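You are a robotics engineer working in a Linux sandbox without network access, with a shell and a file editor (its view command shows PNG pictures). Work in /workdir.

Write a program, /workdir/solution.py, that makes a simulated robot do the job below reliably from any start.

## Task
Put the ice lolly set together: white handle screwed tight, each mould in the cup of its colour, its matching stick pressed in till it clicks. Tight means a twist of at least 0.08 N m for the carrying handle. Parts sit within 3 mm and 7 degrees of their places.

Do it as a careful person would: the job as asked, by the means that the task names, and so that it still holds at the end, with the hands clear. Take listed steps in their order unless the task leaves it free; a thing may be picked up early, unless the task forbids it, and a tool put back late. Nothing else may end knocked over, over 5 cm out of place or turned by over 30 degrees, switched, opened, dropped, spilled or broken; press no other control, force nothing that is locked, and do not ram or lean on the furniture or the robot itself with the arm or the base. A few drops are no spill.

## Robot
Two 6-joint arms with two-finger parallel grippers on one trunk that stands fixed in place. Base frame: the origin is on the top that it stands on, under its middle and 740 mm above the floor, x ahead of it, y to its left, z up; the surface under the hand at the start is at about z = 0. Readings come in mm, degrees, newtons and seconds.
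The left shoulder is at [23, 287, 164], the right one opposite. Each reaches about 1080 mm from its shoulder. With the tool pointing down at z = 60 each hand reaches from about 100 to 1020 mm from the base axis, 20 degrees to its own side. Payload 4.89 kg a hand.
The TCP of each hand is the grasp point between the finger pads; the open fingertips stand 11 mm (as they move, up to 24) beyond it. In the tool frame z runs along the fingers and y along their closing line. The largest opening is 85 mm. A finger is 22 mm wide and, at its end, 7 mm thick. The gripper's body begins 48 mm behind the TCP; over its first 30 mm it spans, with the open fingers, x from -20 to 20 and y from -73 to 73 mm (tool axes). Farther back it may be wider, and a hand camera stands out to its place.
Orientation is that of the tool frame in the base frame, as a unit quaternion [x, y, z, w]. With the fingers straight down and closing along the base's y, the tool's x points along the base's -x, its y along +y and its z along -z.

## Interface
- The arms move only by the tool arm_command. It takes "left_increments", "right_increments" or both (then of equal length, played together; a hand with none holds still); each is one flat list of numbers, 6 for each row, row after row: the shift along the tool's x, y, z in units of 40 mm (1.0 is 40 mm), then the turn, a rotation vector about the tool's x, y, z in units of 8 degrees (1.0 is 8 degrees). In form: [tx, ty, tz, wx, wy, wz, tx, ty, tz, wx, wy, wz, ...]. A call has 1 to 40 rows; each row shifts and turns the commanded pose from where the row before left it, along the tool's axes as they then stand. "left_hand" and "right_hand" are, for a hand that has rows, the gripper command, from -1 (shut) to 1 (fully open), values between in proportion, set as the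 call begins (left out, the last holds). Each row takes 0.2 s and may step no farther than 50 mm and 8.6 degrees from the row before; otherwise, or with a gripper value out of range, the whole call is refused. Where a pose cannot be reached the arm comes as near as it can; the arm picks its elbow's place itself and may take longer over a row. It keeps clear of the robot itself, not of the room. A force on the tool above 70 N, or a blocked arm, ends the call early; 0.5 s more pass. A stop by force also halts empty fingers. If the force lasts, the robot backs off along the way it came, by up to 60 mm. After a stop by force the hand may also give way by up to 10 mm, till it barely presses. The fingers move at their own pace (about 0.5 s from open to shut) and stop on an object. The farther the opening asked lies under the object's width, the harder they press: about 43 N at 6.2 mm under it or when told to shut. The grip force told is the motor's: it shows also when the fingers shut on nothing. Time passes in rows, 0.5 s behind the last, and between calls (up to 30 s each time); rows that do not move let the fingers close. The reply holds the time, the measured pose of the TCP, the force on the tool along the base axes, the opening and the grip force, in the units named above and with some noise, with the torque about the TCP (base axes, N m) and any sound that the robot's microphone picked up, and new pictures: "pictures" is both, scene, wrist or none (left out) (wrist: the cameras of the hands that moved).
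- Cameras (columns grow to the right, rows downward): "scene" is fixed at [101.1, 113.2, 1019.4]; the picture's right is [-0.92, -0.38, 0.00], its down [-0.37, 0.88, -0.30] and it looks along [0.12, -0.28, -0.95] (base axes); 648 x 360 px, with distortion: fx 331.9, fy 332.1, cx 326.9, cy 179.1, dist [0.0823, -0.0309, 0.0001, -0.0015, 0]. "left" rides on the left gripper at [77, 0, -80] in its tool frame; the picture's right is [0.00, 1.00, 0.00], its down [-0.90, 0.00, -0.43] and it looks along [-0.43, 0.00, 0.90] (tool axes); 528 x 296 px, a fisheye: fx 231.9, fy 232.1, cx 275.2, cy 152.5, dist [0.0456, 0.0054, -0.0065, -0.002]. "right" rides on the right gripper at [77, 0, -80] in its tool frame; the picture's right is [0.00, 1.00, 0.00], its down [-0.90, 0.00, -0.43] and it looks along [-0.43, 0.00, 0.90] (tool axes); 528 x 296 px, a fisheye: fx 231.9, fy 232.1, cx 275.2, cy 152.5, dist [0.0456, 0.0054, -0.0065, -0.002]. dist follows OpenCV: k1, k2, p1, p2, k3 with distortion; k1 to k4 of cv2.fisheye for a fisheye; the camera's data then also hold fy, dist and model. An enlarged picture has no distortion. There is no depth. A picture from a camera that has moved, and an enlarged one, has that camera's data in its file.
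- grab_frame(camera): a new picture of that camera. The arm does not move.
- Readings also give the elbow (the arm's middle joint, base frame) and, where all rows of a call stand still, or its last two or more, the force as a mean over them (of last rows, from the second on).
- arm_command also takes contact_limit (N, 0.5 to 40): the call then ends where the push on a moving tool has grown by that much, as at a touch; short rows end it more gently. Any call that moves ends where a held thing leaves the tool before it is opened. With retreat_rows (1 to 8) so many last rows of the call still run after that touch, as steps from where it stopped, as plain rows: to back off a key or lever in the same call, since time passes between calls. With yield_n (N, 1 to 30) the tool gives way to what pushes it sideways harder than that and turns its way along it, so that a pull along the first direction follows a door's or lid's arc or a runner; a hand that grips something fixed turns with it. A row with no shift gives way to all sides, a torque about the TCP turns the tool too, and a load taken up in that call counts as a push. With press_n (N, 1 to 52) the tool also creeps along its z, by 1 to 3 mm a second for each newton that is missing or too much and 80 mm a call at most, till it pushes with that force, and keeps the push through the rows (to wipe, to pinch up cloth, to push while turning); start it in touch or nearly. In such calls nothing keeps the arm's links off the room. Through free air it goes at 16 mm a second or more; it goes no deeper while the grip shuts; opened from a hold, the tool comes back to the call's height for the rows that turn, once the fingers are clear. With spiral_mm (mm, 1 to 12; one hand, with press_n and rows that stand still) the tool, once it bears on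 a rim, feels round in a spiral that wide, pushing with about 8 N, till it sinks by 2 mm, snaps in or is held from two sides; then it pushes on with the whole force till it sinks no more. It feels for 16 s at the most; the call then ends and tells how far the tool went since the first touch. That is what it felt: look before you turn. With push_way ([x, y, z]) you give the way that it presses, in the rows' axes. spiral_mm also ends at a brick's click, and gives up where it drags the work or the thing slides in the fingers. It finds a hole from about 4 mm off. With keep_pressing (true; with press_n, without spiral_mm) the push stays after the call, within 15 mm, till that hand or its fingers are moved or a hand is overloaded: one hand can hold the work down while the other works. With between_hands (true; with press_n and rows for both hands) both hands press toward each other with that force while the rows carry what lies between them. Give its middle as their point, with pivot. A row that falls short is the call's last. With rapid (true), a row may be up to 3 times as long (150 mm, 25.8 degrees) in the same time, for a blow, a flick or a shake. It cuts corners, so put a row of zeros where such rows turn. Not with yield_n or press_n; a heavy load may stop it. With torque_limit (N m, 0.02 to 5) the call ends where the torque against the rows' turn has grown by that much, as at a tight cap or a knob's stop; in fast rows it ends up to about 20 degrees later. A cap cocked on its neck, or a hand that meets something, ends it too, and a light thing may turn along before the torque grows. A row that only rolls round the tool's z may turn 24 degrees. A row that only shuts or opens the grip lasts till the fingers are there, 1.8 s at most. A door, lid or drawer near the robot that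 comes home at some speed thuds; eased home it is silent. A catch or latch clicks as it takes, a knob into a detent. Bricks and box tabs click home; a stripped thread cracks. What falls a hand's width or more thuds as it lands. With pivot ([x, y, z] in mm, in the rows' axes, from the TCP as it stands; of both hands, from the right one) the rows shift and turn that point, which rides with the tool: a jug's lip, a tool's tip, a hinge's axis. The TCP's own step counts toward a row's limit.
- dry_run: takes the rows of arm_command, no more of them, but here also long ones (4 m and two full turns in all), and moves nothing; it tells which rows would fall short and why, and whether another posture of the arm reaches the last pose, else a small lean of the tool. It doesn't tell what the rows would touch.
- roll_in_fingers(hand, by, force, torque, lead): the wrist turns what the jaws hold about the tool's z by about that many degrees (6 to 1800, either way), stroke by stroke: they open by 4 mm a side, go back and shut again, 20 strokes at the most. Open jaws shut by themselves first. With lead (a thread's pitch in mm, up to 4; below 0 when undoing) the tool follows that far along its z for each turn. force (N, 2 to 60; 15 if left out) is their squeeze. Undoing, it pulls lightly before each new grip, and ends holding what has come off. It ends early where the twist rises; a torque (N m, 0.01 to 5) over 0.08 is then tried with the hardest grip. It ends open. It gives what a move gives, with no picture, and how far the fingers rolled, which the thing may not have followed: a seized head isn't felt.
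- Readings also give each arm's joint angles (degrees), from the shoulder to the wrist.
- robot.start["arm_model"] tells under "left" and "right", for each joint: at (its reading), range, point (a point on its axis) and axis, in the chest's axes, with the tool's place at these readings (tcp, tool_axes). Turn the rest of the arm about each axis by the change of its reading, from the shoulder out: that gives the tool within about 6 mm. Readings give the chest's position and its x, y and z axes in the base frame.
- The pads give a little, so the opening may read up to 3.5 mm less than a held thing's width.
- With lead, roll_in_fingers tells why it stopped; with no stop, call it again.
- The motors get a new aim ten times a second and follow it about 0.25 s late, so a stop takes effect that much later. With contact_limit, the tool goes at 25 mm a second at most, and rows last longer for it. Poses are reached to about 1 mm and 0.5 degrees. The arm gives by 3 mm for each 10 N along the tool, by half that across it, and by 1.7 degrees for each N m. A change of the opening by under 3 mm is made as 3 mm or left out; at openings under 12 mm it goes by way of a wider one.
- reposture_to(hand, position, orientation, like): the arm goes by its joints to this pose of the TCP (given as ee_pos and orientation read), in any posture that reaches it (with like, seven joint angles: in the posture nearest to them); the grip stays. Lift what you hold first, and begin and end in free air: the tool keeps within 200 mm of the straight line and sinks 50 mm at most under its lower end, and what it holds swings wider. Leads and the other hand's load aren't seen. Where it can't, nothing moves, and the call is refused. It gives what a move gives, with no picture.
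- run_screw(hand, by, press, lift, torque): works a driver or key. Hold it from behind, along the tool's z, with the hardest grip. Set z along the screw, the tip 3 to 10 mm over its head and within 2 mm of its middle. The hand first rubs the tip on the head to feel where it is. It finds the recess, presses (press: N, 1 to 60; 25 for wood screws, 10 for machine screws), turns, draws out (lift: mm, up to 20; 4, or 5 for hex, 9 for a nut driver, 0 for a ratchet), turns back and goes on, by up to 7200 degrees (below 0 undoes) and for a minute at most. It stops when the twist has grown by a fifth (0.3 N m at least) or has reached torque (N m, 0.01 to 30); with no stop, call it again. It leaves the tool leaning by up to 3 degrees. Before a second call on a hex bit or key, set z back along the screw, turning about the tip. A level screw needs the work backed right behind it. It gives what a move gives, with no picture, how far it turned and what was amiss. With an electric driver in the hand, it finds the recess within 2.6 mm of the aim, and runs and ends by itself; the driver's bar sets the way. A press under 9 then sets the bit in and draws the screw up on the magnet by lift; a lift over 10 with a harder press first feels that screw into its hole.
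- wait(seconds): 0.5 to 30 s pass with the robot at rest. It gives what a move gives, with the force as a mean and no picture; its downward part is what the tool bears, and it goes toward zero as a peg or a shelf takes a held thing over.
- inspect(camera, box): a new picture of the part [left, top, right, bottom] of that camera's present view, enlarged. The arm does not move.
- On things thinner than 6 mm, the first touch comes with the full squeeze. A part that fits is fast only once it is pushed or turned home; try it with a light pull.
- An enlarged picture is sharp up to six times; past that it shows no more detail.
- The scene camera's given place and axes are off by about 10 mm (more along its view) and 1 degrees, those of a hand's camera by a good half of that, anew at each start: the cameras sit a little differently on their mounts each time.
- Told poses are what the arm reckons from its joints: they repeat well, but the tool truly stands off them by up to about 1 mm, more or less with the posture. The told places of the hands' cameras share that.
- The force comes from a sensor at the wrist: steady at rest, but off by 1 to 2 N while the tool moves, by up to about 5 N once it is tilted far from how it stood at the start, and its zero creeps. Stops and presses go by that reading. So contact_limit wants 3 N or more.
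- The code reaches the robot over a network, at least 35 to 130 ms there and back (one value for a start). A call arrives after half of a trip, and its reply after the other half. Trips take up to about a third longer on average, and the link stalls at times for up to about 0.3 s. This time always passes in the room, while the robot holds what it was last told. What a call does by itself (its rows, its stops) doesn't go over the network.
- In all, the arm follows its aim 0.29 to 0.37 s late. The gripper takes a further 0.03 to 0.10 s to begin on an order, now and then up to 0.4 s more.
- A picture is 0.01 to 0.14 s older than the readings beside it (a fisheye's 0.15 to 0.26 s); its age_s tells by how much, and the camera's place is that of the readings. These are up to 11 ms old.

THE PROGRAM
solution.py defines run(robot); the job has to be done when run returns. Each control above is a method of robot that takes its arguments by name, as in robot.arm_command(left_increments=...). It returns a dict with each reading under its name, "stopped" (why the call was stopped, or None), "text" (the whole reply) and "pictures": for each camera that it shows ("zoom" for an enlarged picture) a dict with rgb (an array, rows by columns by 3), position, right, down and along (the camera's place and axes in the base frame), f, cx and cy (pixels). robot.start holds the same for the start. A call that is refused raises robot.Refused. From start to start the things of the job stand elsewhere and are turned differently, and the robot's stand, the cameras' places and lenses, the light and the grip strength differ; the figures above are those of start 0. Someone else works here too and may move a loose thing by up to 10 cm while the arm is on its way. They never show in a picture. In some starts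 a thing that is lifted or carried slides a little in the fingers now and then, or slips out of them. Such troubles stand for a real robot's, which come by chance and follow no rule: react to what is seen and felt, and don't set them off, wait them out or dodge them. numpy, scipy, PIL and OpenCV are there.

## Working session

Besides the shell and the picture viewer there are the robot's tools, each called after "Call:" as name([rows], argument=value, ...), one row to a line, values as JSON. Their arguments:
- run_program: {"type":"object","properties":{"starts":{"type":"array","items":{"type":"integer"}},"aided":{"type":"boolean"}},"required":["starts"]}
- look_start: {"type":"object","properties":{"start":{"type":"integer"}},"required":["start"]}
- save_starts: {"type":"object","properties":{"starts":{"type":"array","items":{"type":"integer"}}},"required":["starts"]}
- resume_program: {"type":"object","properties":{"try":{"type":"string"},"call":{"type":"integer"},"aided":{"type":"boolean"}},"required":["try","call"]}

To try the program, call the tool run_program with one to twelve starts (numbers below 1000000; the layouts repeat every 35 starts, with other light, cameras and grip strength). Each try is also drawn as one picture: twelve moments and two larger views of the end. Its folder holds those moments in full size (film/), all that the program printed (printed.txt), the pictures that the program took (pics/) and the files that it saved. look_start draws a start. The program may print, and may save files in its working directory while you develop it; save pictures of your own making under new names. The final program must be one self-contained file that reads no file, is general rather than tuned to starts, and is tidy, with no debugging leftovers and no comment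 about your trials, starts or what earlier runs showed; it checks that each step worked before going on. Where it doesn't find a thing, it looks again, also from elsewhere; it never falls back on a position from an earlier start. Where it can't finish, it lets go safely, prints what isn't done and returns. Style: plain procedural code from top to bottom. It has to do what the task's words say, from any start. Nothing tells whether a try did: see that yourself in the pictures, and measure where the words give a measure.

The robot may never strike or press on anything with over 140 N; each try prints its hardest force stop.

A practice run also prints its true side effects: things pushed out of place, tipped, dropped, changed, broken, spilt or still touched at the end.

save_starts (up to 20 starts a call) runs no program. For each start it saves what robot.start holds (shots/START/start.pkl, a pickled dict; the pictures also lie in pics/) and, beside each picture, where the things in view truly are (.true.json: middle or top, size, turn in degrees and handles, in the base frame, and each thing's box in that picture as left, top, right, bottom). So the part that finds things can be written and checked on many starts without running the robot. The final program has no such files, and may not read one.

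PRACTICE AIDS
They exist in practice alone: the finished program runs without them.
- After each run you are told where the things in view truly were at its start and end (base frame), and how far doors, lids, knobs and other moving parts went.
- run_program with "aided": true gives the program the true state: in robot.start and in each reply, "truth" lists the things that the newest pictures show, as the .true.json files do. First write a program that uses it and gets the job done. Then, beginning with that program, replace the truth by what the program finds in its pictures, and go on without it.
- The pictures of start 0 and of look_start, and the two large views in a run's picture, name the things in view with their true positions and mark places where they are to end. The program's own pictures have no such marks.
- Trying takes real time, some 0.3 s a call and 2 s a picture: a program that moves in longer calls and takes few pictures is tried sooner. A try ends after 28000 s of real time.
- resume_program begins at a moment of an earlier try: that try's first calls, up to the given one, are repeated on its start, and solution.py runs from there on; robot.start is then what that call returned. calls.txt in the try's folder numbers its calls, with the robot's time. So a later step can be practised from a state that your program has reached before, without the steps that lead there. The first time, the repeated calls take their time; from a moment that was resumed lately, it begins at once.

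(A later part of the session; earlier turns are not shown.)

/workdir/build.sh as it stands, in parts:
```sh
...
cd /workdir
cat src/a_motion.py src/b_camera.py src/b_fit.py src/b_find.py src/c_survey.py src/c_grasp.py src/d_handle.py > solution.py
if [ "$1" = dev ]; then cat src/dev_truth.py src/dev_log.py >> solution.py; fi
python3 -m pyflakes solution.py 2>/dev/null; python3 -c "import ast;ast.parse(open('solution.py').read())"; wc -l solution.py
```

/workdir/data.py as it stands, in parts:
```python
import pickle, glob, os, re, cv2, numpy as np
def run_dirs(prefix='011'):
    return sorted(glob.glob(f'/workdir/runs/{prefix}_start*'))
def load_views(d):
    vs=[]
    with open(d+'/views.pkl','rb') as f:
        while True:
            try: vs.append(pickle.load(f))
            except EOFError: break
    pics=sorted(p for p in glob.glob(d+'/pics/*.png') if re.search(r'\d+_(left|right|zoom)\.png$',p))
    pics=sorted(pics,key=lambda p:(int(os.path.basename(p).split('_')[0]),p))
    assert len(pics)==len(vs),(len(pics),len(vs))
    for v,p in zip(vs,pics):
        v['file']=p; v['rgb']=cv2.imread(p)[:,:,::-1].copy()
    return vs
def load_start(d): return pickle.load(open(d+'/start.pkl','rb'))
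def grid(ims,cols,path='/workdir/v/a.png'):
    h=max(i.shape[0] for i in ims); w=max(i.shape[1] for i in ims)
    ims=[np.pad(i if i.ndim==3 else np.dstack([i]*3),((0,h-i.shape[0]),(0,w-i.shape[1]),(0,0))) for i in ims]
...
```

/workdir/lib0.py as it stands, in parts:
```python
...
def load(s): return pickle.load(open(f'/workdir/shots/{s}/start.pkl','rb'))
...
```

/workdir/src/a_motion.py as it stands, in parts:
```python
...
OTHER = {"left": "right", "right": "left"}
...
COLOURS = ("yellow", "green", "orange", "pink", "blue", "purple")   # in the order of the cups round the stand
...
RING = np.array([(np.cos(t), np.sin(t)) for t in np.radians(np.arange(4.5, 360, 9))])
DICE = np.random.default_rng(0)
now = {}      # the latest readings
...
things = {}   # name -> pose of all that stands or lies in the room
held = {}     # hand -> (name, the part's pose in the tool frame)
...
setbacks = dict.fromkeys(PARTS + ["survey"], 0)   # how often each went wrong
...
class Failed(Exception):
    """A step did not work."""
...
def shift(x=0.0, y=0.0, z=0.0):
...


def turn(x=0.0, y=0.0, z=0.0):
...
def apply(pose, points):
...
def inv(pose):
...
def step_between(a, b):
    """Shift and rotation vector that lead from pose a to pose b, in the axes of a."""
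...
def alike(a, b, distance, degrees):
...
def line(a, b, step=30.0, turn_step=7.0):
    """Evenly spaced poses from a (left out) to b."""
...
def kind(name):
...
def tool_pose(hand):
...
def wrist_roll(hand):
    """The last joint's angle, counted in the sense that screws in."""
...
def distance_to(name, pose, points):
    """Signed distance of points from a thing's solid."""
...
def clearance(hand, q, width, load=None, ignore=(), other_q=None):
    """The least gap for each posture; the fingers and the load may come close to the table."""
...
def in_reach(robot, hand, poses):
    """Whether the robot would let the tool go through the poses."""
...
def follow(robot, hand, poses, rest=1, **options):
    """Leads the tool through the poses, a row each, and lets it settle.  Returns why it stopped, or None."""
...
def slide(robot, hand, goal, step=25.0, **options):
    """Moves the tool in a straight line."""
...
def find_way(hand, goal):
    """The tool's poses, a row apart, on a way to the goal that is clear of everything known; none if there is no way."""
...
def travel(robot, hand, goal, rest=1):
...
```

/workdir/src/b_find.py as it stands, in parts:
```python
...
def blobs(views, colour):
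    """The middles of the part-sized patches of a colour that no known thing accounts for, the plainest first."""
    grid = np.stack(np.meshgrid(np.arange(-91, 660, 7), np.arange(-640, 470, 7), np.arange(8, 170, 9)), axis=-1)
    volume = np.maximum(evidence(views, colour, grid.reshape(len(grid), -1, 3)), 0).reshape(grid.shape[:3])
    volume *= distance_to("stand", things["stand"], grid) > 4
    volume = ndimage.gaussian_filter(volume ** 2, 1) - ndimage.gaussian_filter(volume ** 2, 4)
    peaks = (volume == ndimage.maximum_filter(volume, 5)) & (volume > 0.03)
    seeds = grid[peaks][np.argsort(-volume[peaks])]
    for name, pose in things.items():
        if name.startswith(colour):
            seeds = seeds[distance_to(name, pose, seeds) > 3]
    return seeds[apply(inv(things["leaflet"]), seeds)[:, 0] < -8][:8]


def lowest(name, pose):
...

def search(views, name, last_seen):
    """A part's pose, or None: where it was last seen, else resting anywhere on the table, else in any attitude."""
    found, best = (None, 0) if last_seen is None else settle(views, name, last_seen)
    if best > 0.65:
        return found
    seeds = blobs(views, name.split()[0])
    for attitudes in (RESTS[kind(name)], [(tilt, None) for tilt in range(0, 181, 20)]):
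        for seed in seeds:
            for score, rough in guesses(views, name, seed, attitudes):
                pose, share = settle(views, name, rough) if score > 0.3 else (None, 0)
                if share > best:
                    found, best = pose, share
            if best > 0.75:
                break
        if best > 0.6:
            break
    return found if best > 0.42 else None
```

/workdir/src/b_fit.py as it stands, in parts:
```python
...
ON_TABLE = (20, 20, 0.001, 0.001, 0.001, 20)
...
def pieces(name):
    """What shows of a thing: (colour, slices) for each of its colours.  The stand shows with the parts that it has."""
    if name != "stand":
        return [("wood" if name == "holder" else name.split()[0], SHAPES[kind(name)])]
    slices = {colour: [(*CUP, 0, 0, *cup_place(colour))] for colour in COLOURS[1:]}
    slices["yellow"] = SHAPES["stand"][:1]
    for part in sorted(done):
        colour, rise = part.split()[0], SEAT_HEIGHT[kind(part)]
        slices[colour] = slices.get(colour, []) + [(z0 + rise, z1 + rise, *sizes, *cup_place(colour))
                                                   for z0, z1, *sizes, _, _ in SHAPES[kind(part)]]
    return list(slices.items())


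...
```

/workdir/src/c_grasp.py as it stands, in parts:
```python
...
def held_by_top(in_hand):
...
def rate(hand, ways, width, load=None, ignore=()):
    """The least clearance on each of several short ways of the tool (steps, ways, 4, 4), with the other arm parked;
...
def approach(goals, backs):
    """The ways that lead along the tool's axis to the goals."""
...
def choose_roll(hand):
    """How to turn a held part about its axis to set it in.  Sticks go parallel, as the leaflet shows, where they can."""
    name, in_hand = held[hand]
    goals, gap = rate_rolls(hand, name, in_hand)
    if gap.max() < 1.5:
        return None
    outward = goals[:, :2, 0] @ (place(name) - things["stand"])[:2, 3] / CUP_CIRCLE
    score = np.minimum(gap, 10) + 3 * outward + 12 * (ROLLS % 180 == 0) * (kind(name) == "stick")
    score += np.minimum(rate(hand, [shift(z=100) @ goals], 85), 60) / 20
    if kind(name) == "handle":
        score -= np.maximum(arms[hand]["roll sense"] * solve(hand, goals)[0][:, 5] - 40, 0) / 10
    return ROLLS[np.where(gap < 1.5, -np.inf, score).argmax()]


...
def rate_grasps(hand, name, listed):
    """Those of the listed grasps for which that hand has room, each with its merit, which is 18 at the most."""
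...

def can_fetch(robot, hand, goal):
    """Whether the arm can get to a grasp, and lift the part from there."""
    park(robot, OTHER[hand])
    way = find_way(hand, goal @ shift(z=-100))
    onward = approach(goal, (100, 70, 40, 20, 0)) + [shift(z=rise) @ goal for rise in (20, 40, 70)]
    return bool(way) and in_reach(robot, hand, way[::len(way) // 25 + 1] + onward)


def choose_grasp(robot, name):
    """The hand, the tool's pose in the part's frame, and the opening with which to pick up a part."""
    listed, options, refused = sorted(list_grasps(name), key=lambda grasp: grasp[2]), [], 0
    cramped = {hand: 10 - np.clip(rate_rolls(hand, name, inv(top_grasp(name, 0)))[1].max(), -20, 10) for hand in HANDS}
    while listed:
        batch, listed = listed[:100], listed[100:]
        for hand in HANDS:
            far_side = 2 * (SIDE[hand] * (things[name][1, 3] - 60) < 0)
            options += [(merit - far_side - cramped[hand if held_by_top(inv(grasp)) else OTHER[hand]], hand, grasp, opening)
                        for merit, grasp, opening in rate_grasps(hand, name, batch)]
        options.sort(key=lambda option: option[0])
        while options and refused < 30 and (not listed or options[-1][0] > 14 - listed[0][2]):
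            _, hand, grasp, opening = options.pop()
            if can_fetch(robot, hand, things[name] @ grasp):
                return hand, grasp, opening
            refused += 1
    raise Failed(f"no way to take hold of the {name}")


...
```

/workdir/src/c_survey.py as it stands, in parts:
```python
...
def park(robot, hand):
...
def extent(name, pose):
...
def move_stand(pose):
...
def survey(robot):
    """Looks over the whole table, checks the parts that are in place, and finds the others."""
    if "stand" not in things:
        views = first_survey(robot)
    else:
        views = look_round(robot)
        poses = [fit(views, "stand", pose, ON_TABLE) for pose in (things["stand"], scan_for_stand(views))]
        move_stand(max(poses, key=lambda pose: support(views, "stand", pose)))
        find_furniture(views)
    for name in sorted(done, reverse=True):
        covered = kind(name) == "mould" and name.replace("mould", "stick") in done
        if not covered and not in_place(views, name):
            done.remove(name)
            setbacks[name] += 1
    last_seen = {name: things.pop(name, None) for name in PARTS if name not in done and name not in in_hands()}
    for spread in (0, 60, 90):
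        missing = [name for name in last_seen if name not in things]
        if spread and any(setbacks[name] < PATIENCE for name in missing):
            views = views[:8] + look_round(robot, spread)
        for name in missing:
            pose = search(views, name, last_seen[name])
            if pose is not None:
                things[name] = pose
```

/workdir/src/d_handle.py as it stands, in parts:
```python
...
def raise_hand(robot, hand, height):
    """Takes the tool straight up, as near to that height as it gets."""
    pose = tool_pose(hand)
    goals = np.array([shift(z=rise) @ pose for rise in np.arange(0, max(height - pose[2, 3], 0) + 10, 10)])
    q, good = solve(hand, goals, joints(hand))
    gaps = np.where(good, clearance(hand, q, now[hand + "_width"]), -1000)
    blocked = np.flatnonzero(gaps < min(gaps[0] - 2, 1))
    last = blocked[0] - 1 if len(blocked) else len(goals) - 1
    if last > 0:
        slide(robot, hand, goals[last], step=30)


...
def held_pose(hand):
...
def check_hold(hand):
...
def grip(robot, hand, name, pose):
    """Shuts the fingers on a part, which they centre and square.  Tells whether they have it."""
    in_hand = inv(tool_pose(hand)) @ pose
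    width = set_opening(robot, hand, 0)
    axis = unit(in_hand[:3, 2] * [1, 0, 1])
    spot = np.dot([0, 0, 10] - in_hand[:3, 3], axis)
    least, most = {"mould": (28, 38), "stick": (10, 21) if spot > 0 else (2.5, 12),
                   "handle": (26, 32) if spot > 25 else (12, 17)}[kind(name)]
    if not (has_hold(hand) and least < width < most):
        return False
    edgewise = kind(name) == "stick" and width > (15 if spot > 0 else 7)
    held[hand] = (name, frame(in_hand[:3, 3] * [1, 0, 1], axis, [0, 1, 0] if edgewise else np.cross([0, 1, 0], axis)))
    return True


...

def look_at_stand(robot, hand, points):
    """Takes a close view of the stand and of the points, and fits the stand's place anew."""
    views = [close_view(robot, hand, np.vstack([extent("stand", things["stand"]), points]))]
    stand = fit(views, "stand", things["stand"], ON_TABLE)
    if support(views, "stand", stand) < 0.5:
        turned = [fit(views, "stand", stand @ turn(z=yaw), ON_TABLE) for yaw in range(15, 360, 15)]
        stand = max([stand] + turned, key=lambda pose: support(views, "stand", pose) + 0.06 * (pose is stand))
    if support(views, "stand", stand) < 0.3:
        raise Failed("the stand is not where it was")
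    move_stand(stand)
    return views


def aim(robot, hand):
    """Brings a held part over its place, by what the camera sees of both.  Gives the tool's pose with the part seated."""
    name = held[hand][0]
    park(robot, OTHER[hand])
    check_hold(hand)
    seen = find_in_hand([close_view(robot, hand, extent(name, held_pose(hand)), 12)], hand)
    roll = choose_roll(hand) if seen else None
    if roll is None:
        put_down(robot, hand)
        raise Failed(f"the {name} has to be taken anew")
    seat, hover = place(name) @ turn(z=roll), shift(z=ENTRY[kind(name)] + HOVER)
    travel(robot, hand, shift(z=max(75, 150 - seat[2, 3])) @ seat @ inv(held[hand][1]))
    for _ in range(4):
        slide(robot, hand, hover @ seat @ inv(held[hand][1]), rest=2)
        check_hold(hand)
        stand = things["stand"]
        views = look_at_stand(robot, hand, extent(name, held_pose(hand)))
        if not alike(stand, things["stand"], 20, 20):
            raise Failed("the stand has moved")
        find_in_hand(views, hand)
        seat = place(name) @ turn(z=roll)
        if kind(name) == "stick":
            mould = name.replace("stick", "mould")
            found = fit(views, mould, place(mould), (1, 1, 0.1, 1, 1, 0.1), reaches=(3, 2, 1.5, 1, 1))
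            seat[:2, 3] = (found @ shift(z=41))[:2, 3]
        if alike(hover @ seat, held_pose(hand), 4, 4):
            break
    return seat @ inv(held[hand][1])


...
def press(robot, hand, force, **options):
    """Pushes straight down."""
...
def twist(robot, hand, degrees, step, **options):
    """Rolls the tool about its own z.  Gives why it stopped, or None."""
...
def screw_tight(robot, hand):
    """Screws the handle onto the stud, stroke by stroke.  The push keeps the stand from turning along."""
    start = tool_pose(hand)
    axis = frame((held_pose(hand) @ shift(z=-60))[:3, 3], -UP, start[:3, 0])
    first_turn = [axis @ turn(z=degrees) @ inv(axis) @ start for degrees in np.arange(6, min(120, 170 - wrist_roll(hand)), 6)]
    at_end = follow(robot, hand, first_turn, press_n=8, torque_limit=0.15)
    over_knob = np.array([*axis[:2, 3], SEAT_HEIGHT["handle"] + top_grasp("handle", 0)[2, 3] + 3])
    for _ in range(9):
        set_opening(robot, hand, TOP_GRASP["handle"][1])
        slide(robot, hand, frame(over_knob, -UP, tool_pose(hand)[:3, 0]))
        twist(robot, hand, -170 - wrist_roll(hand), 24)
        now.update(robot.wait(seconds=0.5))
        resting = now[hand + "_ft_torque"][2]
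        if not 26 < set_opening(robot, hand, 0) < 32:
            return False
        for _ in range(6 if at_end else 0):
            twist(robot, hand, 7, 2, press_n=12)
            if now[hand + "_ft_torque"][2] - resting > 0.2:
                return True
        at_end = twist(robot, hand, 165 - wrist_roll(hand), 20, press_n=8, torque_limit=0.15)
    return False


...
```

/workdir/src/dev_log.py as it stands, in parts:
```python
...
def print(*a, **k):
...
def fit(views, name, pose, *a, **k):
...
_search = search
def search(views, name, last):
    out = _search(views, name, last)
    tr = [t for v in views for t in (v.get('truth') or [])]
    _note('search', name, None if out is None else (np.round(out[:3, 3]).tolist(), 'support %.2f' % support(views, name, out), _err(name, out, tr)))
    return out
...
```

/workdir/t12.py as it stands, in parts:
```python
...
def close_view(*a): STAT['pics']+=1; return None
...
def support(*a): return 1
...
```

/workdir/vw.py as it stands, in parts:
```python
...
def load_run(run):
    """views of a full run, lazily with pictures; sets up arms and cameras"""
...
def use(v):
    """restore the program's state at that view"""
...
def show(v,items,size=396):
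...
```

```bash
cd /workdir; cat dv.py | head -40; for d in runs/018_*; do echo -n "${d: -3}: "; grep "stand moved" $d/log.txt | sed -E 's/.*yaw //' | tr '\n' ' '; echo; done; grep -c spiral runs/018_*/log.txt | tr '\n' ' '
```

```text
from data import *
import time
for f in ('a_motion','b_camera','b_fit','b_find','c_survey','c_grasp','d_handle','dev_truth'):
    if os.path.exists(f'/workdir/src/{f}.py'): exec(compile(open(f'/workdir/src/{f}.py').read(),f,'exec'))
def setup(d):
    st=load_start(d); now.clear(); now.update(st); load_arms(st); things.clear(); held.clear()
    vs=load_views(d)
    for v in vs:
        v.pop('robot',None)
    for v in vs[:2]:
        cameras[v['hand']]={'lens':v,'on tool':inv(tool_pose(v['hand']))@v['told'],'mount':np.eye(4),'gains':np.ones(3)}
    for h in HANDS: balance_colours(h,[v for v in vs[2:10] if v['hand']==h])
    T={}
    for v in vs[2:10]: T.update(truth_things(v['truth']))
    return vs,T
def draw(v,items,scale=1,reach=1.0,base=None):
    im=cv2.resize(v['rgb'] if base is None else base,None,fx=scale,fy=scale,interpolation=cv2.INTER_CUBIC).copy()
    for n,P in items:
        f=edges(v,n,P,reach); px=(project(v,f[:,:3])+0.5)*scale-0.5
        for p,r in zip(px,f):
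            c=(255,255,255) if abs(r[6])<0.8+0.8*r[7] else (255,0,0) if r[8] else (0,255,255)
            if abs(r[6])<0.8+0.8*r[7] and n.startswith('white'): c=(0,0,255)
            cv2.circle(im,(int(round(p[0])),int(round(p[1]))),1 if v['dist'] is None else 0,c,-1)
    return im
def labels(v):
    pal={'table':(20,60,50),'wood':(160,120,80),'white':(255,255,255),'yellow':(255,255,0),'green':(0,255,0),'orange':(255,100,0),'pink':(255,100,180),'blue':(0,80,255),'purple':(150,0,255)}
    im=np.zeros(v['rgb'].shape,np.uint8)
    for c,k in pal.items(): im[tint(v,c)>0]=k
    return im
140: -1.3 34.6 2.8 0.5 0.5 -0.3 -0.3 0.3 -0.0 -0.0 -0.2 1.3 0.7 -0.7 0.3 -0.1 0.1 -0.2 -0.2 -0.1 0.1 0.2 0.2 0.3 0.3 0.5 0.4 0.6 0.7 0.5 0.2 0.2 
141: -1.8 14.6 4.5 -0.7 -2.2 -1.6 -0.5 -0.7 -0.5 -0.6 0.5 0.0 0.5 -0.5 -0.6 -0.2 -0.5 -0.4 -0.6 -0.4 -0.2 -0.2 -0.4 -0.2 -0.3 -0.1 -1.0 -0.3 -0.3 -0.3 
142: -1.6 1.5 -1.0 -1.7 -1.3 -1.5 -0.1 -0.4 -0.4 -0.4 -0.3 -1.0 -0.4 -0.4 -0.4 -0.8 -0.3 -0.4 -0.4 -0.8 -0.8 -0.7 -0.6 -0.7 -0.4 -0.4 -0.6 -0.5 -0.5 -0.6 0.1 0.5 -0.5 -0.4 -0.5 -0.5 
146: 1.4 1.8 -0.9 -1.7 -0.8 -0.8 -0.4 -0.4 0.3 0.1 -0.7 -0.4 -0.7 -0.9 -0.7 -0.7 -0.9 -0.9 -0.5 -0.7 -0.5 -0.6 -0.7 -0.7 -0.7 -0.5 -0.3 -0.2 -0.6 -0.6 
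147: -0.5 27.9 -0.8 0.4 0.4 -3.4 -0.8 1.3 -0.0 0.0 0.3 0.3 0.2 0.3 0.4 0.4 0.3 0.3 -0.1 -0.2 -0.3 0.2 -0.0 0.3 0.2 0.0 0.0 -0.2 -0.2 0.1 -0.0 -0.0 -0.2 -0.2 
152: 1.4 4.6 -1.9 -3.0 -1.3 -0.6 -0.2 0.0 0.1 0.1 -0.0 0.2 0.3 0.0 0.3 0.2 -0.2 -0.3 -0.1 -0.1 -0.1 -0.1 0.0 0.2 0.0 0.2 0.5 0.5 0.4 0.2 -0.0 -0.0 
153: -0.3 -0.3 -0.3 -0.3 -0.3 -0.3 -0.2 -0.2 -0.3 -0.3 -0.3 -0.3 -1.3 -1.4 -1.8 -0.1 1.7 1.6 1.3 1.6 0.7 -0.1 0.2 0.5 0.4 0.3 0.3 0.0 0.3 0.4 0.3 0.5 -0.5 -1.0 -0.8 -0.5 -0.9 -0.7 -0.8 -0.7 -0.7 
155: 0.7 28.8 -0.6 0.2 0.2 -3.3 -2.5 -1.5 -0.9 -0.9 -0.8 -0.8 -0.9 -0.8 -0.8 -0.4 -1.1 -1.1 -1.0 -1.1 -1.0 -0.9 -0.9 -0.8 -1.0 -1.0 -0.9 -1.0 -0.7 -0.7 -0.8 -0.3 -0.3 -0.8 -0.8 
156: 1.3 1.6 -0.2 -0.5 -0.3 -0.3 0.8 0.1 0.5 0.0 0.0 0.2 0.4 0.5 0.3 0.3 0.6 0.4 0.3 0.3 0.3 0.1 0.5 0.4 0.0 0.0 0.3 0.1 0.1 0.1 
159: 1.6 1.5 -0.1 -0.7 -0.8 -0.5 1.1 0.5 0.4 0.1 -0.2 -0.2 -0.2 -0.2 -0.2 -0.3 -0.5 -0.5 -0.1 -0.2 0.2 0.2 -0.5 -0.1 0.2 -0.1 -0.3 -0.3 
160: 0.0 0.0 1.1 33.7 -0.9 -0.1 -0.1 -1.7 -1.9 0.5 -0.2 -0.7 -0.5 -0.9 -0.9 0.1 -0.4 -0.5 -0.6 -0.7 -0.7 -0.9 -1.1 -0.6 -0.6 -0.6 -0.6 -1.0 -0.8 -0.5 -0.7 -0.3 -0.1 -0.7 -0.7 -0.6 -0.7 -0.8 -0.8 -0.9 -0.8 -0.8 -0.8 -0.9 -0.9 
162: -0.1 11.6 -0.5 -3.2 -1.3 -0.7 -0.7 -0.1 0.1 0.9 0.2 1.0 0.5 0.5 0.2 0.2 0.2 0.5 0.3 0.0 0.0 -0.1 -0.1 -0.6 -0.0 0.0 -0.2 -0.5 -0.5 
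runs/018_start140/log.txt:0 runs/018_start141/log.txt:1 runs/018_start142/log.txt:1 runs/018_start146/log.txt:0 runs/018_start147/log.txt:1 runs/018_start152/log.txt:1 runs/018_start153/log.txt:1 runs/018_start155/log.txt:1 runs/018_start156/log.txt:0 runs/018_start159/log.txt:0 runs/018_start160/log.txt:0 runs/018_start162/log.txt:1 
```

```bash
cd /workdir; cat > t24.py <<'E'
exec(open('vw.py').read())
ims=[]
for run,k in (('018_start147',5),('018_start152',3),('018_start155',5),('018_start162',3)):
    vs=[v for v in load_run(run) if 'look_at_stand' in v['who']]
    v=use(vs[k]); P=fit([v],'stand',things['stand'],ON_TABLE); T=v['T']['stand']
    print(run,v['n'],np.round(step_between(T,things['stand'])[1][2],1),np.round(step_between(T,P)[0],1),np.round(step_between(T,P)[1][2],1),support([v],'stand',P),support([v],'stand',T))
    ims.append(show(v,[('stand',P)],size=528))
grid(ims,2)
E
python t24.py
```

```text
018_start147 163 -0.8 [-0.4 -0.7  0. ] 1.3 0.49711824466775806 0.5228511745957285
018_start152 104 -1.9 [-1.1  0.8 -0. ] -3.0 0.45652397477378964 0.398781677078391
018_start155 138 -2.5 [-0.2 -0.3  0. ] -1.5 0.6960754118156735 0.6955801297483385
018_start162 105 -0.5 [-0.4  0.8 -0. ] -3.2 0.5233539106650404 0.49576918662551667
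```

View /workdir/v/a.png

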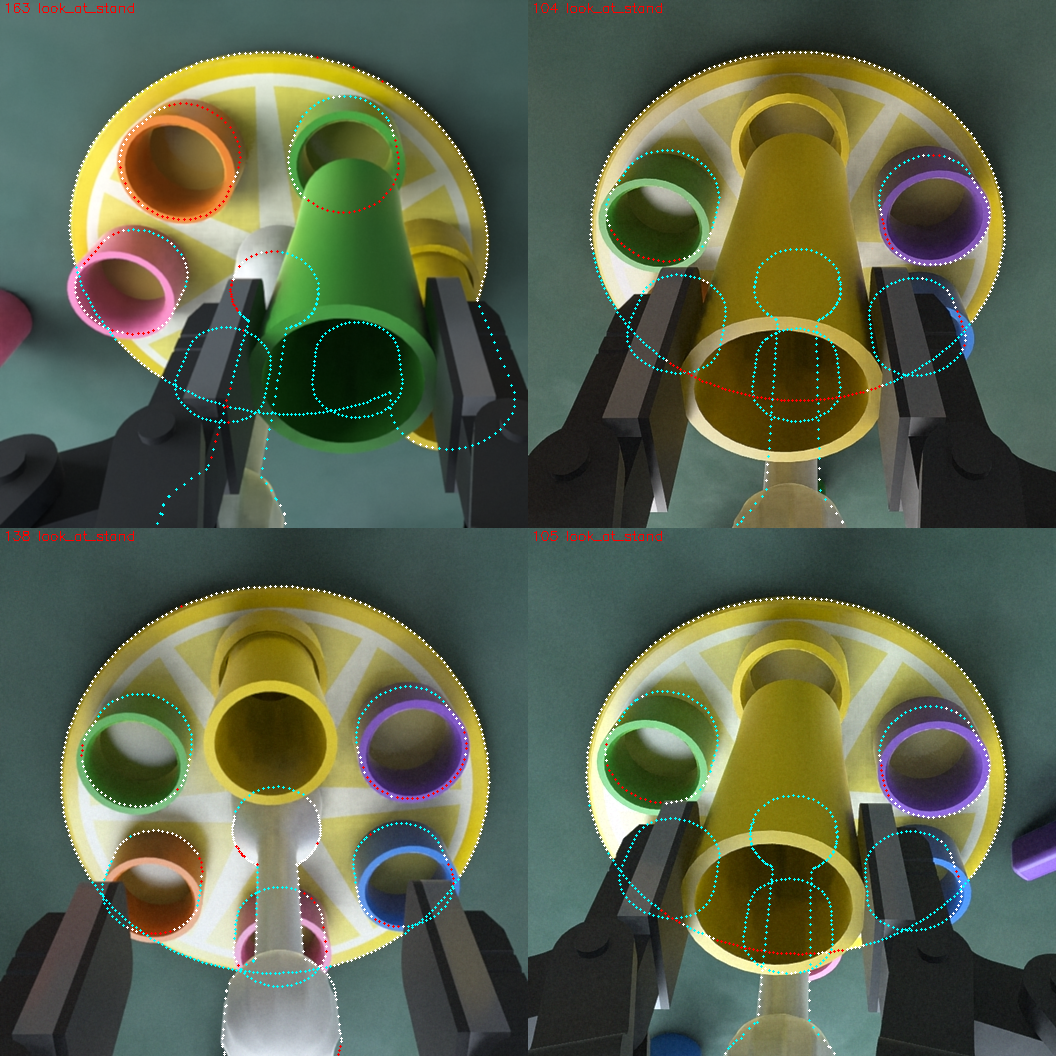

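```bash
cd /workdir; cat > t25.py <<'E'
exec(open('vw.py').read())
cv2.setNumThreads(1)
_pieces=pieces
def pieces(name):
    if name=='cups': return [p for p in _pieces('stand') if p[0] not in ('yellow','white')]
    return _pieces(name)
def one(run):
    global CUP
    out=[]
    for v0 in [v for v in load_run(run) if 'look_at_stand' in v['who']]:
        v=use(v0); T=v['T'].get('stand')
        if T is None: continue
        if len(done)>5: break
        row=[len(done)]
        for cup in ((7.5,26,19.4,19.7),(16,26,19.55,19.7),(22,26,19.65,19.7)):
            CUP=cup
            for reaches in ((8, 8, 5, 5, 3, 3, 2, 1.5, 1, 1),(2,2,1.5,1,1)):
                P=fit([v],'stand',T@shift(0.5,-0.5)@turn(z=0.7),ON_TABLE,reaches=reaches); m,s=step_between(T,P)
                row+=[np.hypot(*m[:2]),s[2]]
            row+=[support([v],'cups',P),max(support([v],'cups',fit([v],'stand',T@turn(z=a),ON_TABLE)) for a in (-30,-18,18,30))]
        out.append(row)
    return out
from multiprocessing import Pool
with Pool(2) as p: R=np.array(sum(p.map(one,[os.path.basename(d) for d in sorted(glob.glob('runs/018_*'))]),[]))
np.set_printoptions(precision=2,suppress=True,linewidth=200)
print(len(R)); print('rms',np.sqrt((R**2).mean(0))); print('max',np.abs(R).max(0)); print('min',np.abs(R).min(0))
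for k in (5,11,17): print(np.sort(R[:,k])[:8], np.sort(R[:,k+1])[-8:], np.sort(R[:,k]-R[:,k+1])[:8])
E
OMP_NUM_THREADS=1 OPENBLAS_NUM_THREADS=1 python t25.py
```

```text
146
rms [3.05 1.31 1.06 1.14 0.79 0.53 0.34 1.25 1.62 1.09 0.9  0.48 0.35 1.24 1.27 1.11 0.93 0.52 0.35]
max [5.   4.04 3.22 2.74 2.24 0.73 0.67 3.75 4.01 2.48 2.65 0.69 0.63 3.64 3.11 2.48 2.67 0.69 0.68]
min [0.   0.   0.   0.07 0.   0.3  0.14 0.03 0.01 0.07 0.   0.28 0.14 0.04 0.   0.05 0.   0.34 0.12]
[0.3  0.31 0.32 0.33 0.33 0.34 0.34 0.35] [0.57 0.59 0.59 0.6  0.63 0.63 0.65 0.67] [-0.02 -0.02 -0.02 -0.    0.    0.01  0.01  0.01]
[0.28 0.3  0.31 0.32 0.32 0.33 0.33 0.33] [0.59 0.6  0.61 0.61 0.61 0.61 0.62 0.63] [-0.11 -0.1  -0.09 -0.07 -0.07 -0.06 -0.05 -0.05]
[0.34 0.35 0.35 0.35 0.36 0.37 0.37 0.37] [0.63 0.63 0.63 0.63 0.64 0.64 0.64 0.68] [-0.09 -0.08 -0.07 -0.06 -0.06 -0.04 -0.03 -0.02]
```

```bash
cd /workdir; python - <<'E'
import re
s=open('src/b_fit.py').read()
s=s.replace('''    """What shows of a thing: (colour, slices) for each of its colours.  The stand shows with the parts that it has."""
    if name != "stand":
''','''    """What shows of a thing: (colour, slices) for each of its colours.  The stand shows with the parts that it has;
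    "cups" is that of it which tells how it is turned."""
    if name == "cups":
        return [piece for piece in pieces("stand") if piece[0] in COLOURS[1:]]
    if name != "stand":
''')
open('src/b_fit.py','w').write(s)
s=open('src/d_handle.py').read()
a=s.index('def look_at_stand'); b=s.index('def aim')
s=s[:a]+'''def find_stand_again(views):
    """Fits the stand's place anew: much as before, unless it has plainly moved or turned."""
    stand = fit(views, "stand", things["stand"], ON_TABLE, reaches=(2, 2, 1.5, 1, 1))
    moved = fit(views, "stand", things["stand"], ON_TABLE)
    yaws = range(15, 360, 15) if max(support(views, "cups", pose) for pose in (stand, moved)) < 0.4 else []
    options = [stand, moved] + [fit(views, "stand", moved @ turn(z=yaw), ON_TABLE) for yaw in yaws]
    shares = [support(views, "stand", pose) + support(views, "cups", pose) + 0.15 * (pose is stand) for pose in options]
    if max(shares) < 0.6:
        raise Failed("the stand is not where it was")
    move_stand(options[np.argmax(shares)])


def look_at_stand(robot, hand, points):
    """Takes a close view of the stand and of the points, and fits the stand's place anew."""
    views = [close_view(robot, hand, np.vstack([extent("stand", things["stand"]), points]))]
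    find_stand_again(views)
    return views


'''+s[b:]
open('src/d_handle.py','w').write(s)
E
cat > t25.py <<'E'
exec(open('vw.py').read())
cv2.setNumThreads(1)
def one(run):
    out=[]
    for v0 in [v for v in load_run(run) if 'look_at_stand' in v['who']]:
        v=use(v0); T=v['T'].get('stand')
        if T is None: continue
        if len(done)>5: break
        m,s=step_between(T,things['stand']); row=[int(run[-3:]),v['n'],len(done),np.hypot(*m[:2]),s[2]]; t=time.time()
        try: find_stand_again([v])
        except Failed: print('fail',run,v['n'])
        m,s=step_between(T,things['stand']); row+=[np.hypot(*m[:2]),s[2],support([v],'stand',things['stand']),support([v],'cups',things['stand']),time.time()-t]
        out.append(row)
    return out
from multiprocessing import Pool
with Pool(2) as p: R=np.array(sum(p.map(one,[os.path.basename(d) for d in sorted(glob.glob('runs/018_*'))]),[]))
np.set_printoptions(precision=2,suppress=True,linewidth=200)
print(len(R)); print('rms',np.sqrt((R**2).mean(0))); print('min',np.abs(R).min(0)); print(R[(np.abs(R[:,6])>1.7)|(np.abs(R[:,4])>5)|(R[:,5]>2.5)])
E
OMP_NUM_THREADS=1 OPENBLAS_NUM_THREADS=1 python t25.py
```

```text
146
rms [151.14 163.42   3.05   1.36   7.81   1.29   1.2    0.64   0.54   0.94]
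min [140.    53.     0.     0.1    0.     0.05   0.01   0.45   0.28   0.12]
[[140.    88.     1.     0.87  27.74   0.43  -0.04   0.73   0.59   1.94]
 [140.   102.     1.     0.42  34.6    0.63   2.8    0.45   0.32   1.89]
 [141.    54.     0.     0.86  -0.25   0.59  -1.71   0.71   0.62   0.13]
 [141.    88.     1.     1.19  19.2    0.39  -1.41   0.75   0.62   1.88]
 [141.   103.     1.     0.45  14.63   0.91  -1.11   0.57   0.41   1.88]
 [141.   105.     1.     1.     4.53   0.73   4.23   0.54   0.28   1.88]
 [142.    86.     1.     1.56  -1.64   0.12  -1.8    0.75   0.59   0.16]
 [146.    86.     1.     1.17   7.42   1.07   4.98   0.74   0.57   0.16]
 [147.   101.     1.     0.9   28.48   2.21  -1.02   0.8    0.69   1.99]
 [147.   116.     1.     2.04  27.89   1.63  -0.76   0.47   0.39   1.94]
 [147.   149.     2.     0.55  -3.37   1.6   -2.56   0.66   0.5    0.16]
 [147.   165.     2.     0.82   1.31   0.85   1.94   0.49   0.38   0.16]
 [152.    88.     1.     1.18  16.43   1.95   4.58   0.65   0.46   0.16]
 [152.   102.     1.     1.95   4.58   1.48  -1.89   0.48   0.42   0.17]
 [152.   104.     1.     1.48  -1.89   1.37  -3.06   0.45   0.35   1.87]
 [152.   126.     2.     2.32  -1.32   2.78  -1.     0.54   0.46   0.16]
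 [152.   133.     3.     2.87  -0.64   2.73  -0.27   0.72   0.64   0.16]
 [152.   147.     3.     2.71  -0.2    3.66  -0.75   0.61   0.53   0.16]
 [152.   154.     4.     4.04   0.02   3.22   0.13   0.73   0.66   0.17]
 [152.   168.     4.     3.21   0.14   3.64  -0.38   0.57   0.49   0.18]
 [152.   175.     5.     3.76   0.1    3.07  -0.05   0.71   0.61   0.18]
 [153.   235.     1.     0.85  -1.4    0.35  -1.88   0.57   0.44   0.13]
 [153.   260.     2.     0.32   1.73   0.13   2.09   0.57   0.47   0.14]
 [153.   281.     3.     0.68   1.3    0.11   2.04   0.57   0.5    0.15]
 [155.    88.     1.     0.43  27.67   0.56  -0.93   0.74   0.64   1.96]
 [155.   103.     1.     0.49  28.83   0.81  -0.64   0.5    0.42   2.07]
 [155.   130.     1.     0.71  -3.27   0.41  -3.02   0.51   0.33   2.03]
 [155.   138.     2.     3.65  -2.51   0.52  -2.03   0.7    0.54   0.17]
 [156.   102.     1.     1.21  11.28   1.02   1.58   0.77   0.66   0.16]
 [159.    87.     1.     1.09   3.63   0.69   1.95   0.76   0.67   0.16]
 [160.   119.     1.     0.9   30.08   0.05  -1.25   0.74   0.64   2.03]
 [160.   133.     1.     0.1   33.74   1.01  -0.88   0.49   0.38   2.07]
 [160.   165.     2.     1.48  -1.68   1.31  -1.77   0.7    0.55   0.17]
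 [162.    88.     1.     1.31  18.92   1.01   0.81   0.74   0.6    2.01]
 [162.   103.     1.     1.01  11.59   0.87  -0.52   0.54   0.42   0.17]
 [162.   113.     2.     1.9   -3.18   1.68  -1.81   0.74   0.59   0.18]]
```

```bash
cd /workdir; python - <<'E'
s=open('src/d_handle.py').read()
a=s.index('def find_stand_again'); b=s.index('def look_at_stand')
s=s[:a]+'''def find_stand_again(views):
    """Fits the stand's place anew: much as before, unless it has plainly moved or turned."""
    moved = fit(views, "stand", things["stand"], ON_TABLE)
    span = 12 if support(views, "cups", moved) > 0.45 else 180
    turned = max((moved @ turn(z=yaw) for yaw in range(-span, span, 2)), key=lambda pose: support(views, "cups", pose))
    poses = [fit(views, "stand", pose, ON_TABLE, reaches=(2, 1.5, 1, 1)) for pose in (things["stand"], turned)]
    shares = np.array([support(views, "stand", pose) + support(views, "cups", pose) for pose in poses]) + [0.1, 0]
    if shares.max() < 0.6:
        raise Failed("the stand is not where it was")
    move_stand(poses[shares.argmax()])


'''+s[b:]
open('src/d_handle.py','w').write(s)
E
OMP_NUM_THREADS=1 OPENBLAS_NUM_THREADS=1 python t25.py
```

```text
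146
rms [151.14 163.42   3.05   1.36   7.81   1.27   0.98   0.64   0.54   0.55]
min [140.    53.     0.     0.1    0.     0.08   0.     0.45   0.3    0.19]
[[140.    88.     1.     0.87  27.74   0.37   0.32   0.73   0.58   0.83]
 [140.   102.     1.     0.42  34.6    0.69  -0.45   0.47   0.36   0.84]
 [141.    88.     1.     1.19  19.2    0.4   -1.51   0.75   0.62   0.84]
 [141.   103.     1.     0.45  14.63   0.9   -0.96   0.57   0.43   0.85]
 [146.    86.     1.     1.17   7.42   1.15  -1.75   0.77   0.65   0.24]
 [147.   101.     1.     0.9   28.48   2.12  -1.66   0.81   0.7    0.83]
 [147.   116.     1.     2.04  27.89   1.62  -0.75   0.48   0.39   0.86]
 [152.    88.     1.     1.18  16.43   2.01  -1.56   0.7    0.59   0.23]
 [152.   102.     1.     1.95   4.58   1.46  -1.94   0.48   0.43   0.83]
 [152.   104.     1.     1.48  -1.89   1.38  -3.05   0.45   0.35   0.82]
 [152.   126.     2.     2.32  -1.32   2.76  -1.03   0.53   0.45   0.24]
 [152.   133.     3.     2.87  -0.64   2.74  -0.29   0.72   0.65   0.25]
 [152.   147.     3.     2.71  -0.2    3.57  -0.89   0.62   0.54   0.27]
 [152.   154.     4.     4.04   0.02   3.24   0.11   0.73   0.67   0.26]
 [152.   168.     4.     3.21   0.14   3.61  -0.38   0.57   0.5    0.27]
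 [152.   175.     5.     3.76   0.1    3.09  -0.06   0.72   0.62   0.28]
 [153.   235.     1.     0.85  -1.4    0.34  -1.89   0.56   0.43   0.79]
 [153.   260.     2.     0.32   1.73   0.15   1.96   0.57   0.48   0.21]
 [153.   281.     3.     0.68   1.3    0.11   1.91   0.56   0.49   0.23]
 [155.    88.     1.     0.43  27.67   0.59  -1.     0.74   0.63   0.82]
 [155.   103.     1.     0.49  28.83   0.83  -0.6    0.5    0.41   0.83]
 [155.   130.     1.     0.71  -3.27   0.43  -2.99   0.51   0.33   0.81]
 [156.   102.     1.     1.21  11.28   1.     1.59   0.76   0.65   0.22]
 [159.    87.     1.     1.09   3.63   0.65   2.21   0.77   0.69   0.23]
 [160.   119.     1.     0.9   30.08   0.08  -1.37   0.74   0.64   0.81]
 [160.   133.     1.     0.1   33.74   0.96  -1.16   0.48   0.37   0.83]
 [162.    54.     0.     0.28   0.46   0.97   1.7    0.7    0.6    0.19]
 [162.    88.     1.     1.31  18.92   0.97   1.34   0.75   0.62   0.81]
 [162.   103.     1.     1.01  11.59   0.87  -0.49   0.55   0.42   0.8 ]
 [162.   113.     2.     1.9   -3.18   1.65  -2.18   0.73   0.56   0.23]]
```

```bash
cd /workdir; grep -E "stand moved|in hand|assemble [a-z]+ [a-z]+$|spiral" runs/018_start152/log.txt | sed -E 's/^([0-9]+) [0-9]+ ([0-9.]+) .*spiral.*?([lr]:\[[^]]*\]).*/spiral/' | cut -c1-150 | sed -n '1,48p'
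```

```text
   # =========== assemble white handle
   # in hand True white handle [5.0, 0.2, 14.0] moved [-0.0, 0.2, -0.1] 0.5 support 0.80 err [0.2, -0.8, -0.1] tilt 50.0/50.0
   # in hand True white handle [0.9, -0.4, 55.3] moved [0.6, -0.4, 0.8] 0.3 support 0.82 err [-0.4, -1.2, -0.8] tilt 50.0/50.0
   # stand moved [-1.7, 0.5] 1.5 support 0.73 err [-0.4, 2.0] yaw 1.4
   # in hand True white handle [2.1, -0.6, 55.6] moved [1.1, -0.1, 0.3] 0.2 support 0.85 err [0.5, 3.1, -2.6] tilt 0.1/0.0
   # stand moved [-0.6, 0.5] -11.9 support 0.65 err [1.0, 1.7] yaw 4.6
   # =========== assemble yellow mould
   # in hand True yellow mould [-0.1, 0.0, 43.4] moved [0.1, 0.0, 1.2] 0.3 support 0.85 err [-1.0, 3.2, -0.8] tilt 0.4/0.0
   # stand moved [0.6, 0.1] -6.5 support 0.48 err [1.0, 1.0] yaw -1.9
   # in hand True yellow mould [-1.0, -0.4, 44.5] moved [-0.9, -0.4, 1.1] 0.9 support 0.79 err [1.1, -0.7, -1.9] tilt 1.0/0.0
   # stand moved [0.1, 0.0] -1.1 support 0.46 err [1.0, 0.9] yaw -3.0
   # in hand True yellow mould [-1.4, -0.5, 45.4] moved [-0.4, -0.1, 0.9] 0.3 support 0.79 err [0.8, -0.6, -3.0] tilt 0.2/0.0
spiral
   # stand moved [-0.5, -2.1] -0.3 support 0.71 err [1.1, 2.0] yaw -1.3
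   # =========== assemble green mould
   # in hand True green mould [0.2, -1.2, 43.9] moved [0.0, -1.2, 0.8] 0.4 support 0.85 err [0.0, 4.0, -1.2] tilt 0.7/0.0
   # stand moved [-0.1, 1.1] 0.7 support 0.53 err [2.2, 1.8] yaw -0.6
   # in hand True green mould [-0.6, -1.4, 44.0] moved [-0.7, -0.1, 0.1] 0.1 support 0.75 err [3.0, 1.2, -0.7] tilt 0.1/0.0
   # stand moved [-0.1, -0.6] 0.4 support 0.72 err [1.7, 2.1] yaw -0.2
   # =========== assemble orange mould
   # in hand True orange mould [0.8, -0.8, 43.5] moved [0.2, -0.8, 0.9] 0.5 support 0.84 err [1.6, 3.0, -0.6] tilt 0.8/0.0
   # stand moved [-1.4, -0.2] 0.2 support 0.61 err [1.9, 3.6] yaw 0.0
   # in hand True orange mould [0.4, -0.9, 44.0] moved [-0.3, -0.1, 0.4] 0.2 support 0.86 err [2.4, 3.2, -1.1] tilt 0.1/0.0
   # stand moved [0.8, -0.4] 0.1 support 0.73 err [1.4, 2.9] yaw 0.1
   # =========== assemble pink mould
   # in hand True pink mould [-0.3, -0.1, 43.7] moved [0.4, -0.1, 0.8] 0.4 support 0.84 err [-0.1, 3.6, -1.0] tilt 0.5/0.0
   # stand moved [-0.6, -1.0] -0.0 support 0.58 err [0.6, 3.7] yaw 0.1
   # in hand True pink mould [-0.6, 0.1, 43.4] moved [-0.3, 0.2, -0.3] 0.2 support 0.83 err [-0.5, 4.2, -0.7] tilt 0.1/0.0
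   # stand moved [0.7, -0.1] -0.1 support 0.72 err [0.3, 3.1] yaw -0.0
   # =========== assemble blue mould
   # in hand True blue mould [0.2, -0.9, 43.6] moved [0.2, -0.9, 1.1] 0.3 support 0.83 err [-0.6, 3.1, -0.8] tilt 0.5/0.0
   # stand moved [1.5, -0.7] 0.2 support 0.49 err [-0.8, 1.9] yaw 0.2
   # in hand True blue mould [-0.8, -0.2, 44.0] moved [-1.0, 0.7, 0.4] 0.2 support 0.77 err [-1.2, 1.4, -1.4] tilt 0.3/0.0
   # stand moved [-0.3, 0.7] 0.1 support 0.70 err [-0.1, 2.0] yaw 0.3
   # =========== assemble purple mould
   # in hand True purple mould [-0.1, -0.5, 46.9] moved [-0.2, -0.5, 3.4] 1.2 support 0.81 err [-1.6, -0.2, -3.6] tilt 1.5/0.0
   # stand moved [0.9, 0.5] -0.2 support 0.42 err [0.1, 1.0] yaw 0.0
   # in hand True purple mould [-1.2, -0.6, 42.3] moved [-1.1, -0.1, -4.6] 0.6 support 0.78 err [0.3, 0.1, -4.3] tilt 0.3/0.0
   # stand moved [0.0, -0.2] 0.3 support 0.42 err [-0.0, 1.0] yaw 0.3
   # in hand True purple mould [-0.6, -0.5, 39.9] moved [0.6, 0.1, -2.4] 0.7 support 0.75 err [-0.4, 0.4, -2.2] tilt 1.2/0.0
   # stand moved [-0.2, 0.2] -0.1 support 0.64 err [0.2, 1.1] yaw 0.2
   # =========== assemble yellow stick
   # in hand True yellow stick [18.8, 2.3, 34.3] moved [-1.0, 2.3, -0.1] 0.5 support 0.85 err [1.5, -0.1, -1.6] tilt 72.7/72.0
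   # in hand True yellow stick [0.5, -1.2, 42.7] moved [0.7, -1.2, 0.2] 0.6 support 0.79 err [2.1, 0.1, -1.4] tilt 72.8/73.0
   # stand moved [-1.5, 1.2] -0.4 support 0.70 err [1.8, 2.2] yaw -0.2
   # in hand True yellow stick [2.8, -2.0, 45.9] moved [2.2, -0.8, 3.3] 0.5 support 0.67 err [2.8, 2.6, 0.5] tilt 1.0/0.0
   # stand moved [0.1, 0.2] -0.1 support 0.70 err [2.0, 2.1] yaw -0.3
   # =========== assemble green stick
```

```bash
cd /workdir; cat > t26.py <<'E'
# things that moved between views while not in hand
import sys,glob,re,pickle,numpy as np
for d in sorted(glob.glob(f'/workdir/runs/{sys.argv[1]}*')):
    try: L=open(d+'/log.txt').read().split('\n')
    except OSError: continue
    vs=[]
    with open(d+'/views.pkl','rb') as f:
        while True:
            try: vs.append(pickle.load(f))
            except EOFError: break
    st=pickle.load(open(d+'/start.pkl','rb'))
    last={t['name']:(np.array(t['centre']),0) for t in st.get('truth',[])}; touched=set()
    grips=[]; name=None
    for l in L:
        if '=== assemble' in l: name=l.split('assemble ')[1]
        if 'grip<pick_up' in l: grips.append((int(l.split(' ')[0]),'carrying handle' if 'handle' in name else name.replace(' ',' lolly ')))
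    for v in vs:
        for t in v['truth'] or []:
            n=t['name']; c=np.array(t['centre'])
            if n=='leaflet' or any(g<v['n'] and gn==n for g,gn in grips): continue
            if n in last and np.linalg.norm(c-last[n][0])>6: print(d[-3:],n,last[n],'->',c,v['n'],v['who'][2:], 'next',next((gn for g,gn in grips if g>last[n][1]),None))
            last[n]=(c,v['n'])
E
python t26.py 01[4-8]
```

```text
153 carrying handle (array([153., 297.,  16.]), 29) -> [102. 290.  15.] 38 ['assemble', 'assemble'] next carrying handle
156 stick holder (array([ 315., -274.,   31.]), 373) -> [413.  22. 109.] 382 ['hand_over', 'assemble'] next purple lolly stick
156 stick holder (array([410.,  21., 107.]), 396) -> [224. 177.  31.] 413 ['look_round', 'survey'] next purple lolly stick
```

```bash
cd /workdir; python - <<'E'
def sub(f,a,b):
    s=open('src/'+f).read(); assert s.count(a)==1,(f,a,s.count(a)); open('src/'+f,'w').write(s.replace(a,b))
# way out
sub('c_grasp.py','''def can_fetch(robot, hand, goal):
    """Whether the arm can get to a grasp, and lift the part from there."""
    park(robot, OTHER[hand])
    way = find_way(hand, goal @ shift(z=-100))
    onward = approach(goal, (100, 70, 40, 20, 0)) + [shift(z=rise) @ goal for rise in (20, 40, 70)]
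    return bool(way) and in_reach(robot, hand, way[::len(way) // 25 + 1] + onward)
''','''def way_out(hand, tool, name, in_hand):
    """The tool's poses on the first stretch with a part that it has gripped.  One that stands is drawn out along its
    axis; one that lies is lifted, but first dragged along the table if it lies under or against something."""
    axis = (tool @ in_hand)[:3, 2]
    if held_by_top(in_hand) or axis[2] > 0.8:
        return line(tool, shift(*axis * (60 if kind(name) == "stick" else 25)) @ tool, 25)
    drags = np.vstack([[0, 0]] + [length * RING[::4] for length in (20, 45, 80)])
    steps = [(share, 6) for share in (0.2, 0.4, 0.6, 0.8, 1)] + [(1, rise) for rise in (20, 35, 50, 70)]
    ways = np.array([[shift(*share * drag, rise) @ tool for drag in drags] for share, rise in steps])
    gaps = rate(hand, ways, 15, (name, in_hand), ignore=[name])
    best = np.argmax(np.minimum(gaps, 4) - np.linalg.norm(drags, axis=1) / 25)
    return list(ways[:, best] if best else ways[[6, 8], 0])


def can_fetch(robot, hand, name, grasp):
    """Whether the arm can get to a grasp, and take the part away from there."""
    park(robot, OTHER[hand])
    goal = things[name] @ grasp
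    way = find_way(hand, goal @ shift(z=-100))
    onward = approach(goal, (100, 70, 40, 20, 0)) + way_out(hand, goal, name, inv(grasp))
    return bool(way) and in_reach(robot, hand, way[::len(way) // 25 + 1] + onward)
''')
sub('c_grasp.py','if can_fetch(robot, hand, things[name] @ grasp):','if can_fetch(robot, hand, name, grasp):')
sub('c_grasp.py','''            options += [(merit - far_side - cramped[hand if held_by_top(inv(grasp)) else OTHER[hand]], hand, grasp, opening)
                        for merit, grasp, opening in rate_grasps(hand, name, batch)]
''','''            for merit, grasp, opening in rate_grasps(hand, name, batch):
                setter = hand if held_by_top(inv(grasp)) else OTHER[hand]
                change = DICE.uniform(0, 3 * max(setbacks[name] - 1, 0))
                options.append((merit - far_side - cramped[setter] + change, hand, grasp, opening))
''')
sub('c_grasp.py','''    """The hand, the tool's pose in the part's frame, and the opening with which to pick up a part."""''',
'''    """The hand, the tool's pose in the part's frame, and the opening with which to pick up a part.  The more often it
    has gone wrong, the more the choice is varied."""''')
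sub('d_handle.py','''    name, in_hand = held[hand]
    if held_by_top(in_hand):
        way_out = held_pose(hand)[:3, 2] * (60 if kind(name) == "stick" else 25)
        slide(robot, hand, shift(*way_out) @ tool_pose(hand), rest=0)
    raise_hand(robot, hand, tool_pose(hand)[2, 3] + 95 - lowest(name, held_pose(hand)))
''','''    follow(robot, hand, way_out(hand, tool_pose(hand), *held[hand]), rest=0)
    check_hold(hand)
    raise_hand(robot, hand, tool_pose(hand)[2, 3] + 95 - lowest(held[hand][0], held_pose(hand)))
''')
sub('d_handle.py','''clearance(hand, q, now[hand + "_width"]), -1000)''','''clearance(hand, q, now[hand + "_width"], held.get(hand)), -1000)''')
sub('d_handle.py','''{"mould": (28, 38), "stick": (10, 21) if spot > 0 else (2.5, 12),
                   "handle": (26, 32) if spot > 25 else (12, 17)}''','''{"mould": (28, 42), "stick": (10, 22) if spot > 0 else (2.5, 12),
                   "handle": (25, 38) if spot > 25 else (12, 19)}''')
# look from higher up first
sub('d_handle.py','''    travel(robot, hand, shift(z=max(75, 150 - seat[2, 3])) @ seat @ inv(held[hand][1]))
    for _ in range(4):
        slide(robot, hand, hover @ seat @ inv(held[hand][1]), rest=2)
        check_hold(hand)
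''','''    travel(robot, hand, shift(z=max(73, 150 - seat[2, 3])) @ seat @ inv(held[hand][1]), rest=2)
    for _ in range(5):
        check_hold(hand)
''')
sub('d_handle.py','''        if alike(hover @ seat, held_pose(hand), 4, 4):
            break
''','''        if alike(hover @ seat, held_pose(hand), 4, 4):
            break
        slide(robot, hand, hover @ seat @ inv(held[hand][1]), rest=2)
''')
# slower strokes
sub('d_handle.py','''at_end = twist(robot, hand, 165 - wrist_roll(hand), 20, press_n=8, torque_limit=0.15)''','''press(robot, hand, 10, rest=2)
        at_end = twist(robot, hand, 165 - wrist_roll(hand), 9, press_n=10, torque_limit=0.15)''')
# seeds
sub('b_find.py','''    volume *= distance_to("stand", things["stand"], grid) > 4
''','''    volume *= np.all([distance_to(name, things[name], grid) > 4 for name in ("stand", "room")], axis=0)
''')
sub('b_find.py','''    return seeds[apply(inv(things["leaflet"]), seeds)[:, 0] < -8][:8]
''','''    behind, aside, _ = apply(inv(things["leaflet"]), seeds).T
    return seeds[(behind < -8) | (np.abs(aside) > 220)][:8]
''')
sub('b_find.py','''def search(views, name, last_seen):
    """A part's pose, or None: where it was last seen, else resting anywhere on the table, else in any attitude."""''',
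'''def search(views, name, last_seen, enough):
    """A part's pose, or None if none has enough support: where it was last seen, else resting anywhere on the table,
    else in any attitude."""''')
sub('b_find.py','return found if best > 0.42 else None','return found if best > enough else None')
sub('c_survey.py','for spread in (0, 60, 90):','for spread, enough in ((0, 0.55), (60, 0.48), (90, 0.42)):')
sub('c_survey.py','search(views, name, last_seen[name])','search(views, name, last_seen[name], enough)')
sub('dev_log.py','''def search(views, name, last):
    out = _search(views, name, last)''','''def search(views, name, last, enough):
    out = _search(views, name, last, enough)''')
E
grep -h "# search" runs/018_*/log.txt | grep -oE "support [0-9.]+" | sort | uniq -c | head -20
```

```text
      2 support 0.44
      1 support 0.48
      1 support 0.49
      2 support 0.50
      1 support 0.51
      1 support 0.55
      1 support 0.57
      1 support 0.59
      1 support 0.62
      1 support 0.63
      2 support 0.65
      6 support 0.66
      1 support 0.67
      5 support 0.68
      4 support 0.69
      8 support 0.70
      7 support 0.71
      9 support 0.72
     16 support 0.73
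      8 support 0.74
```

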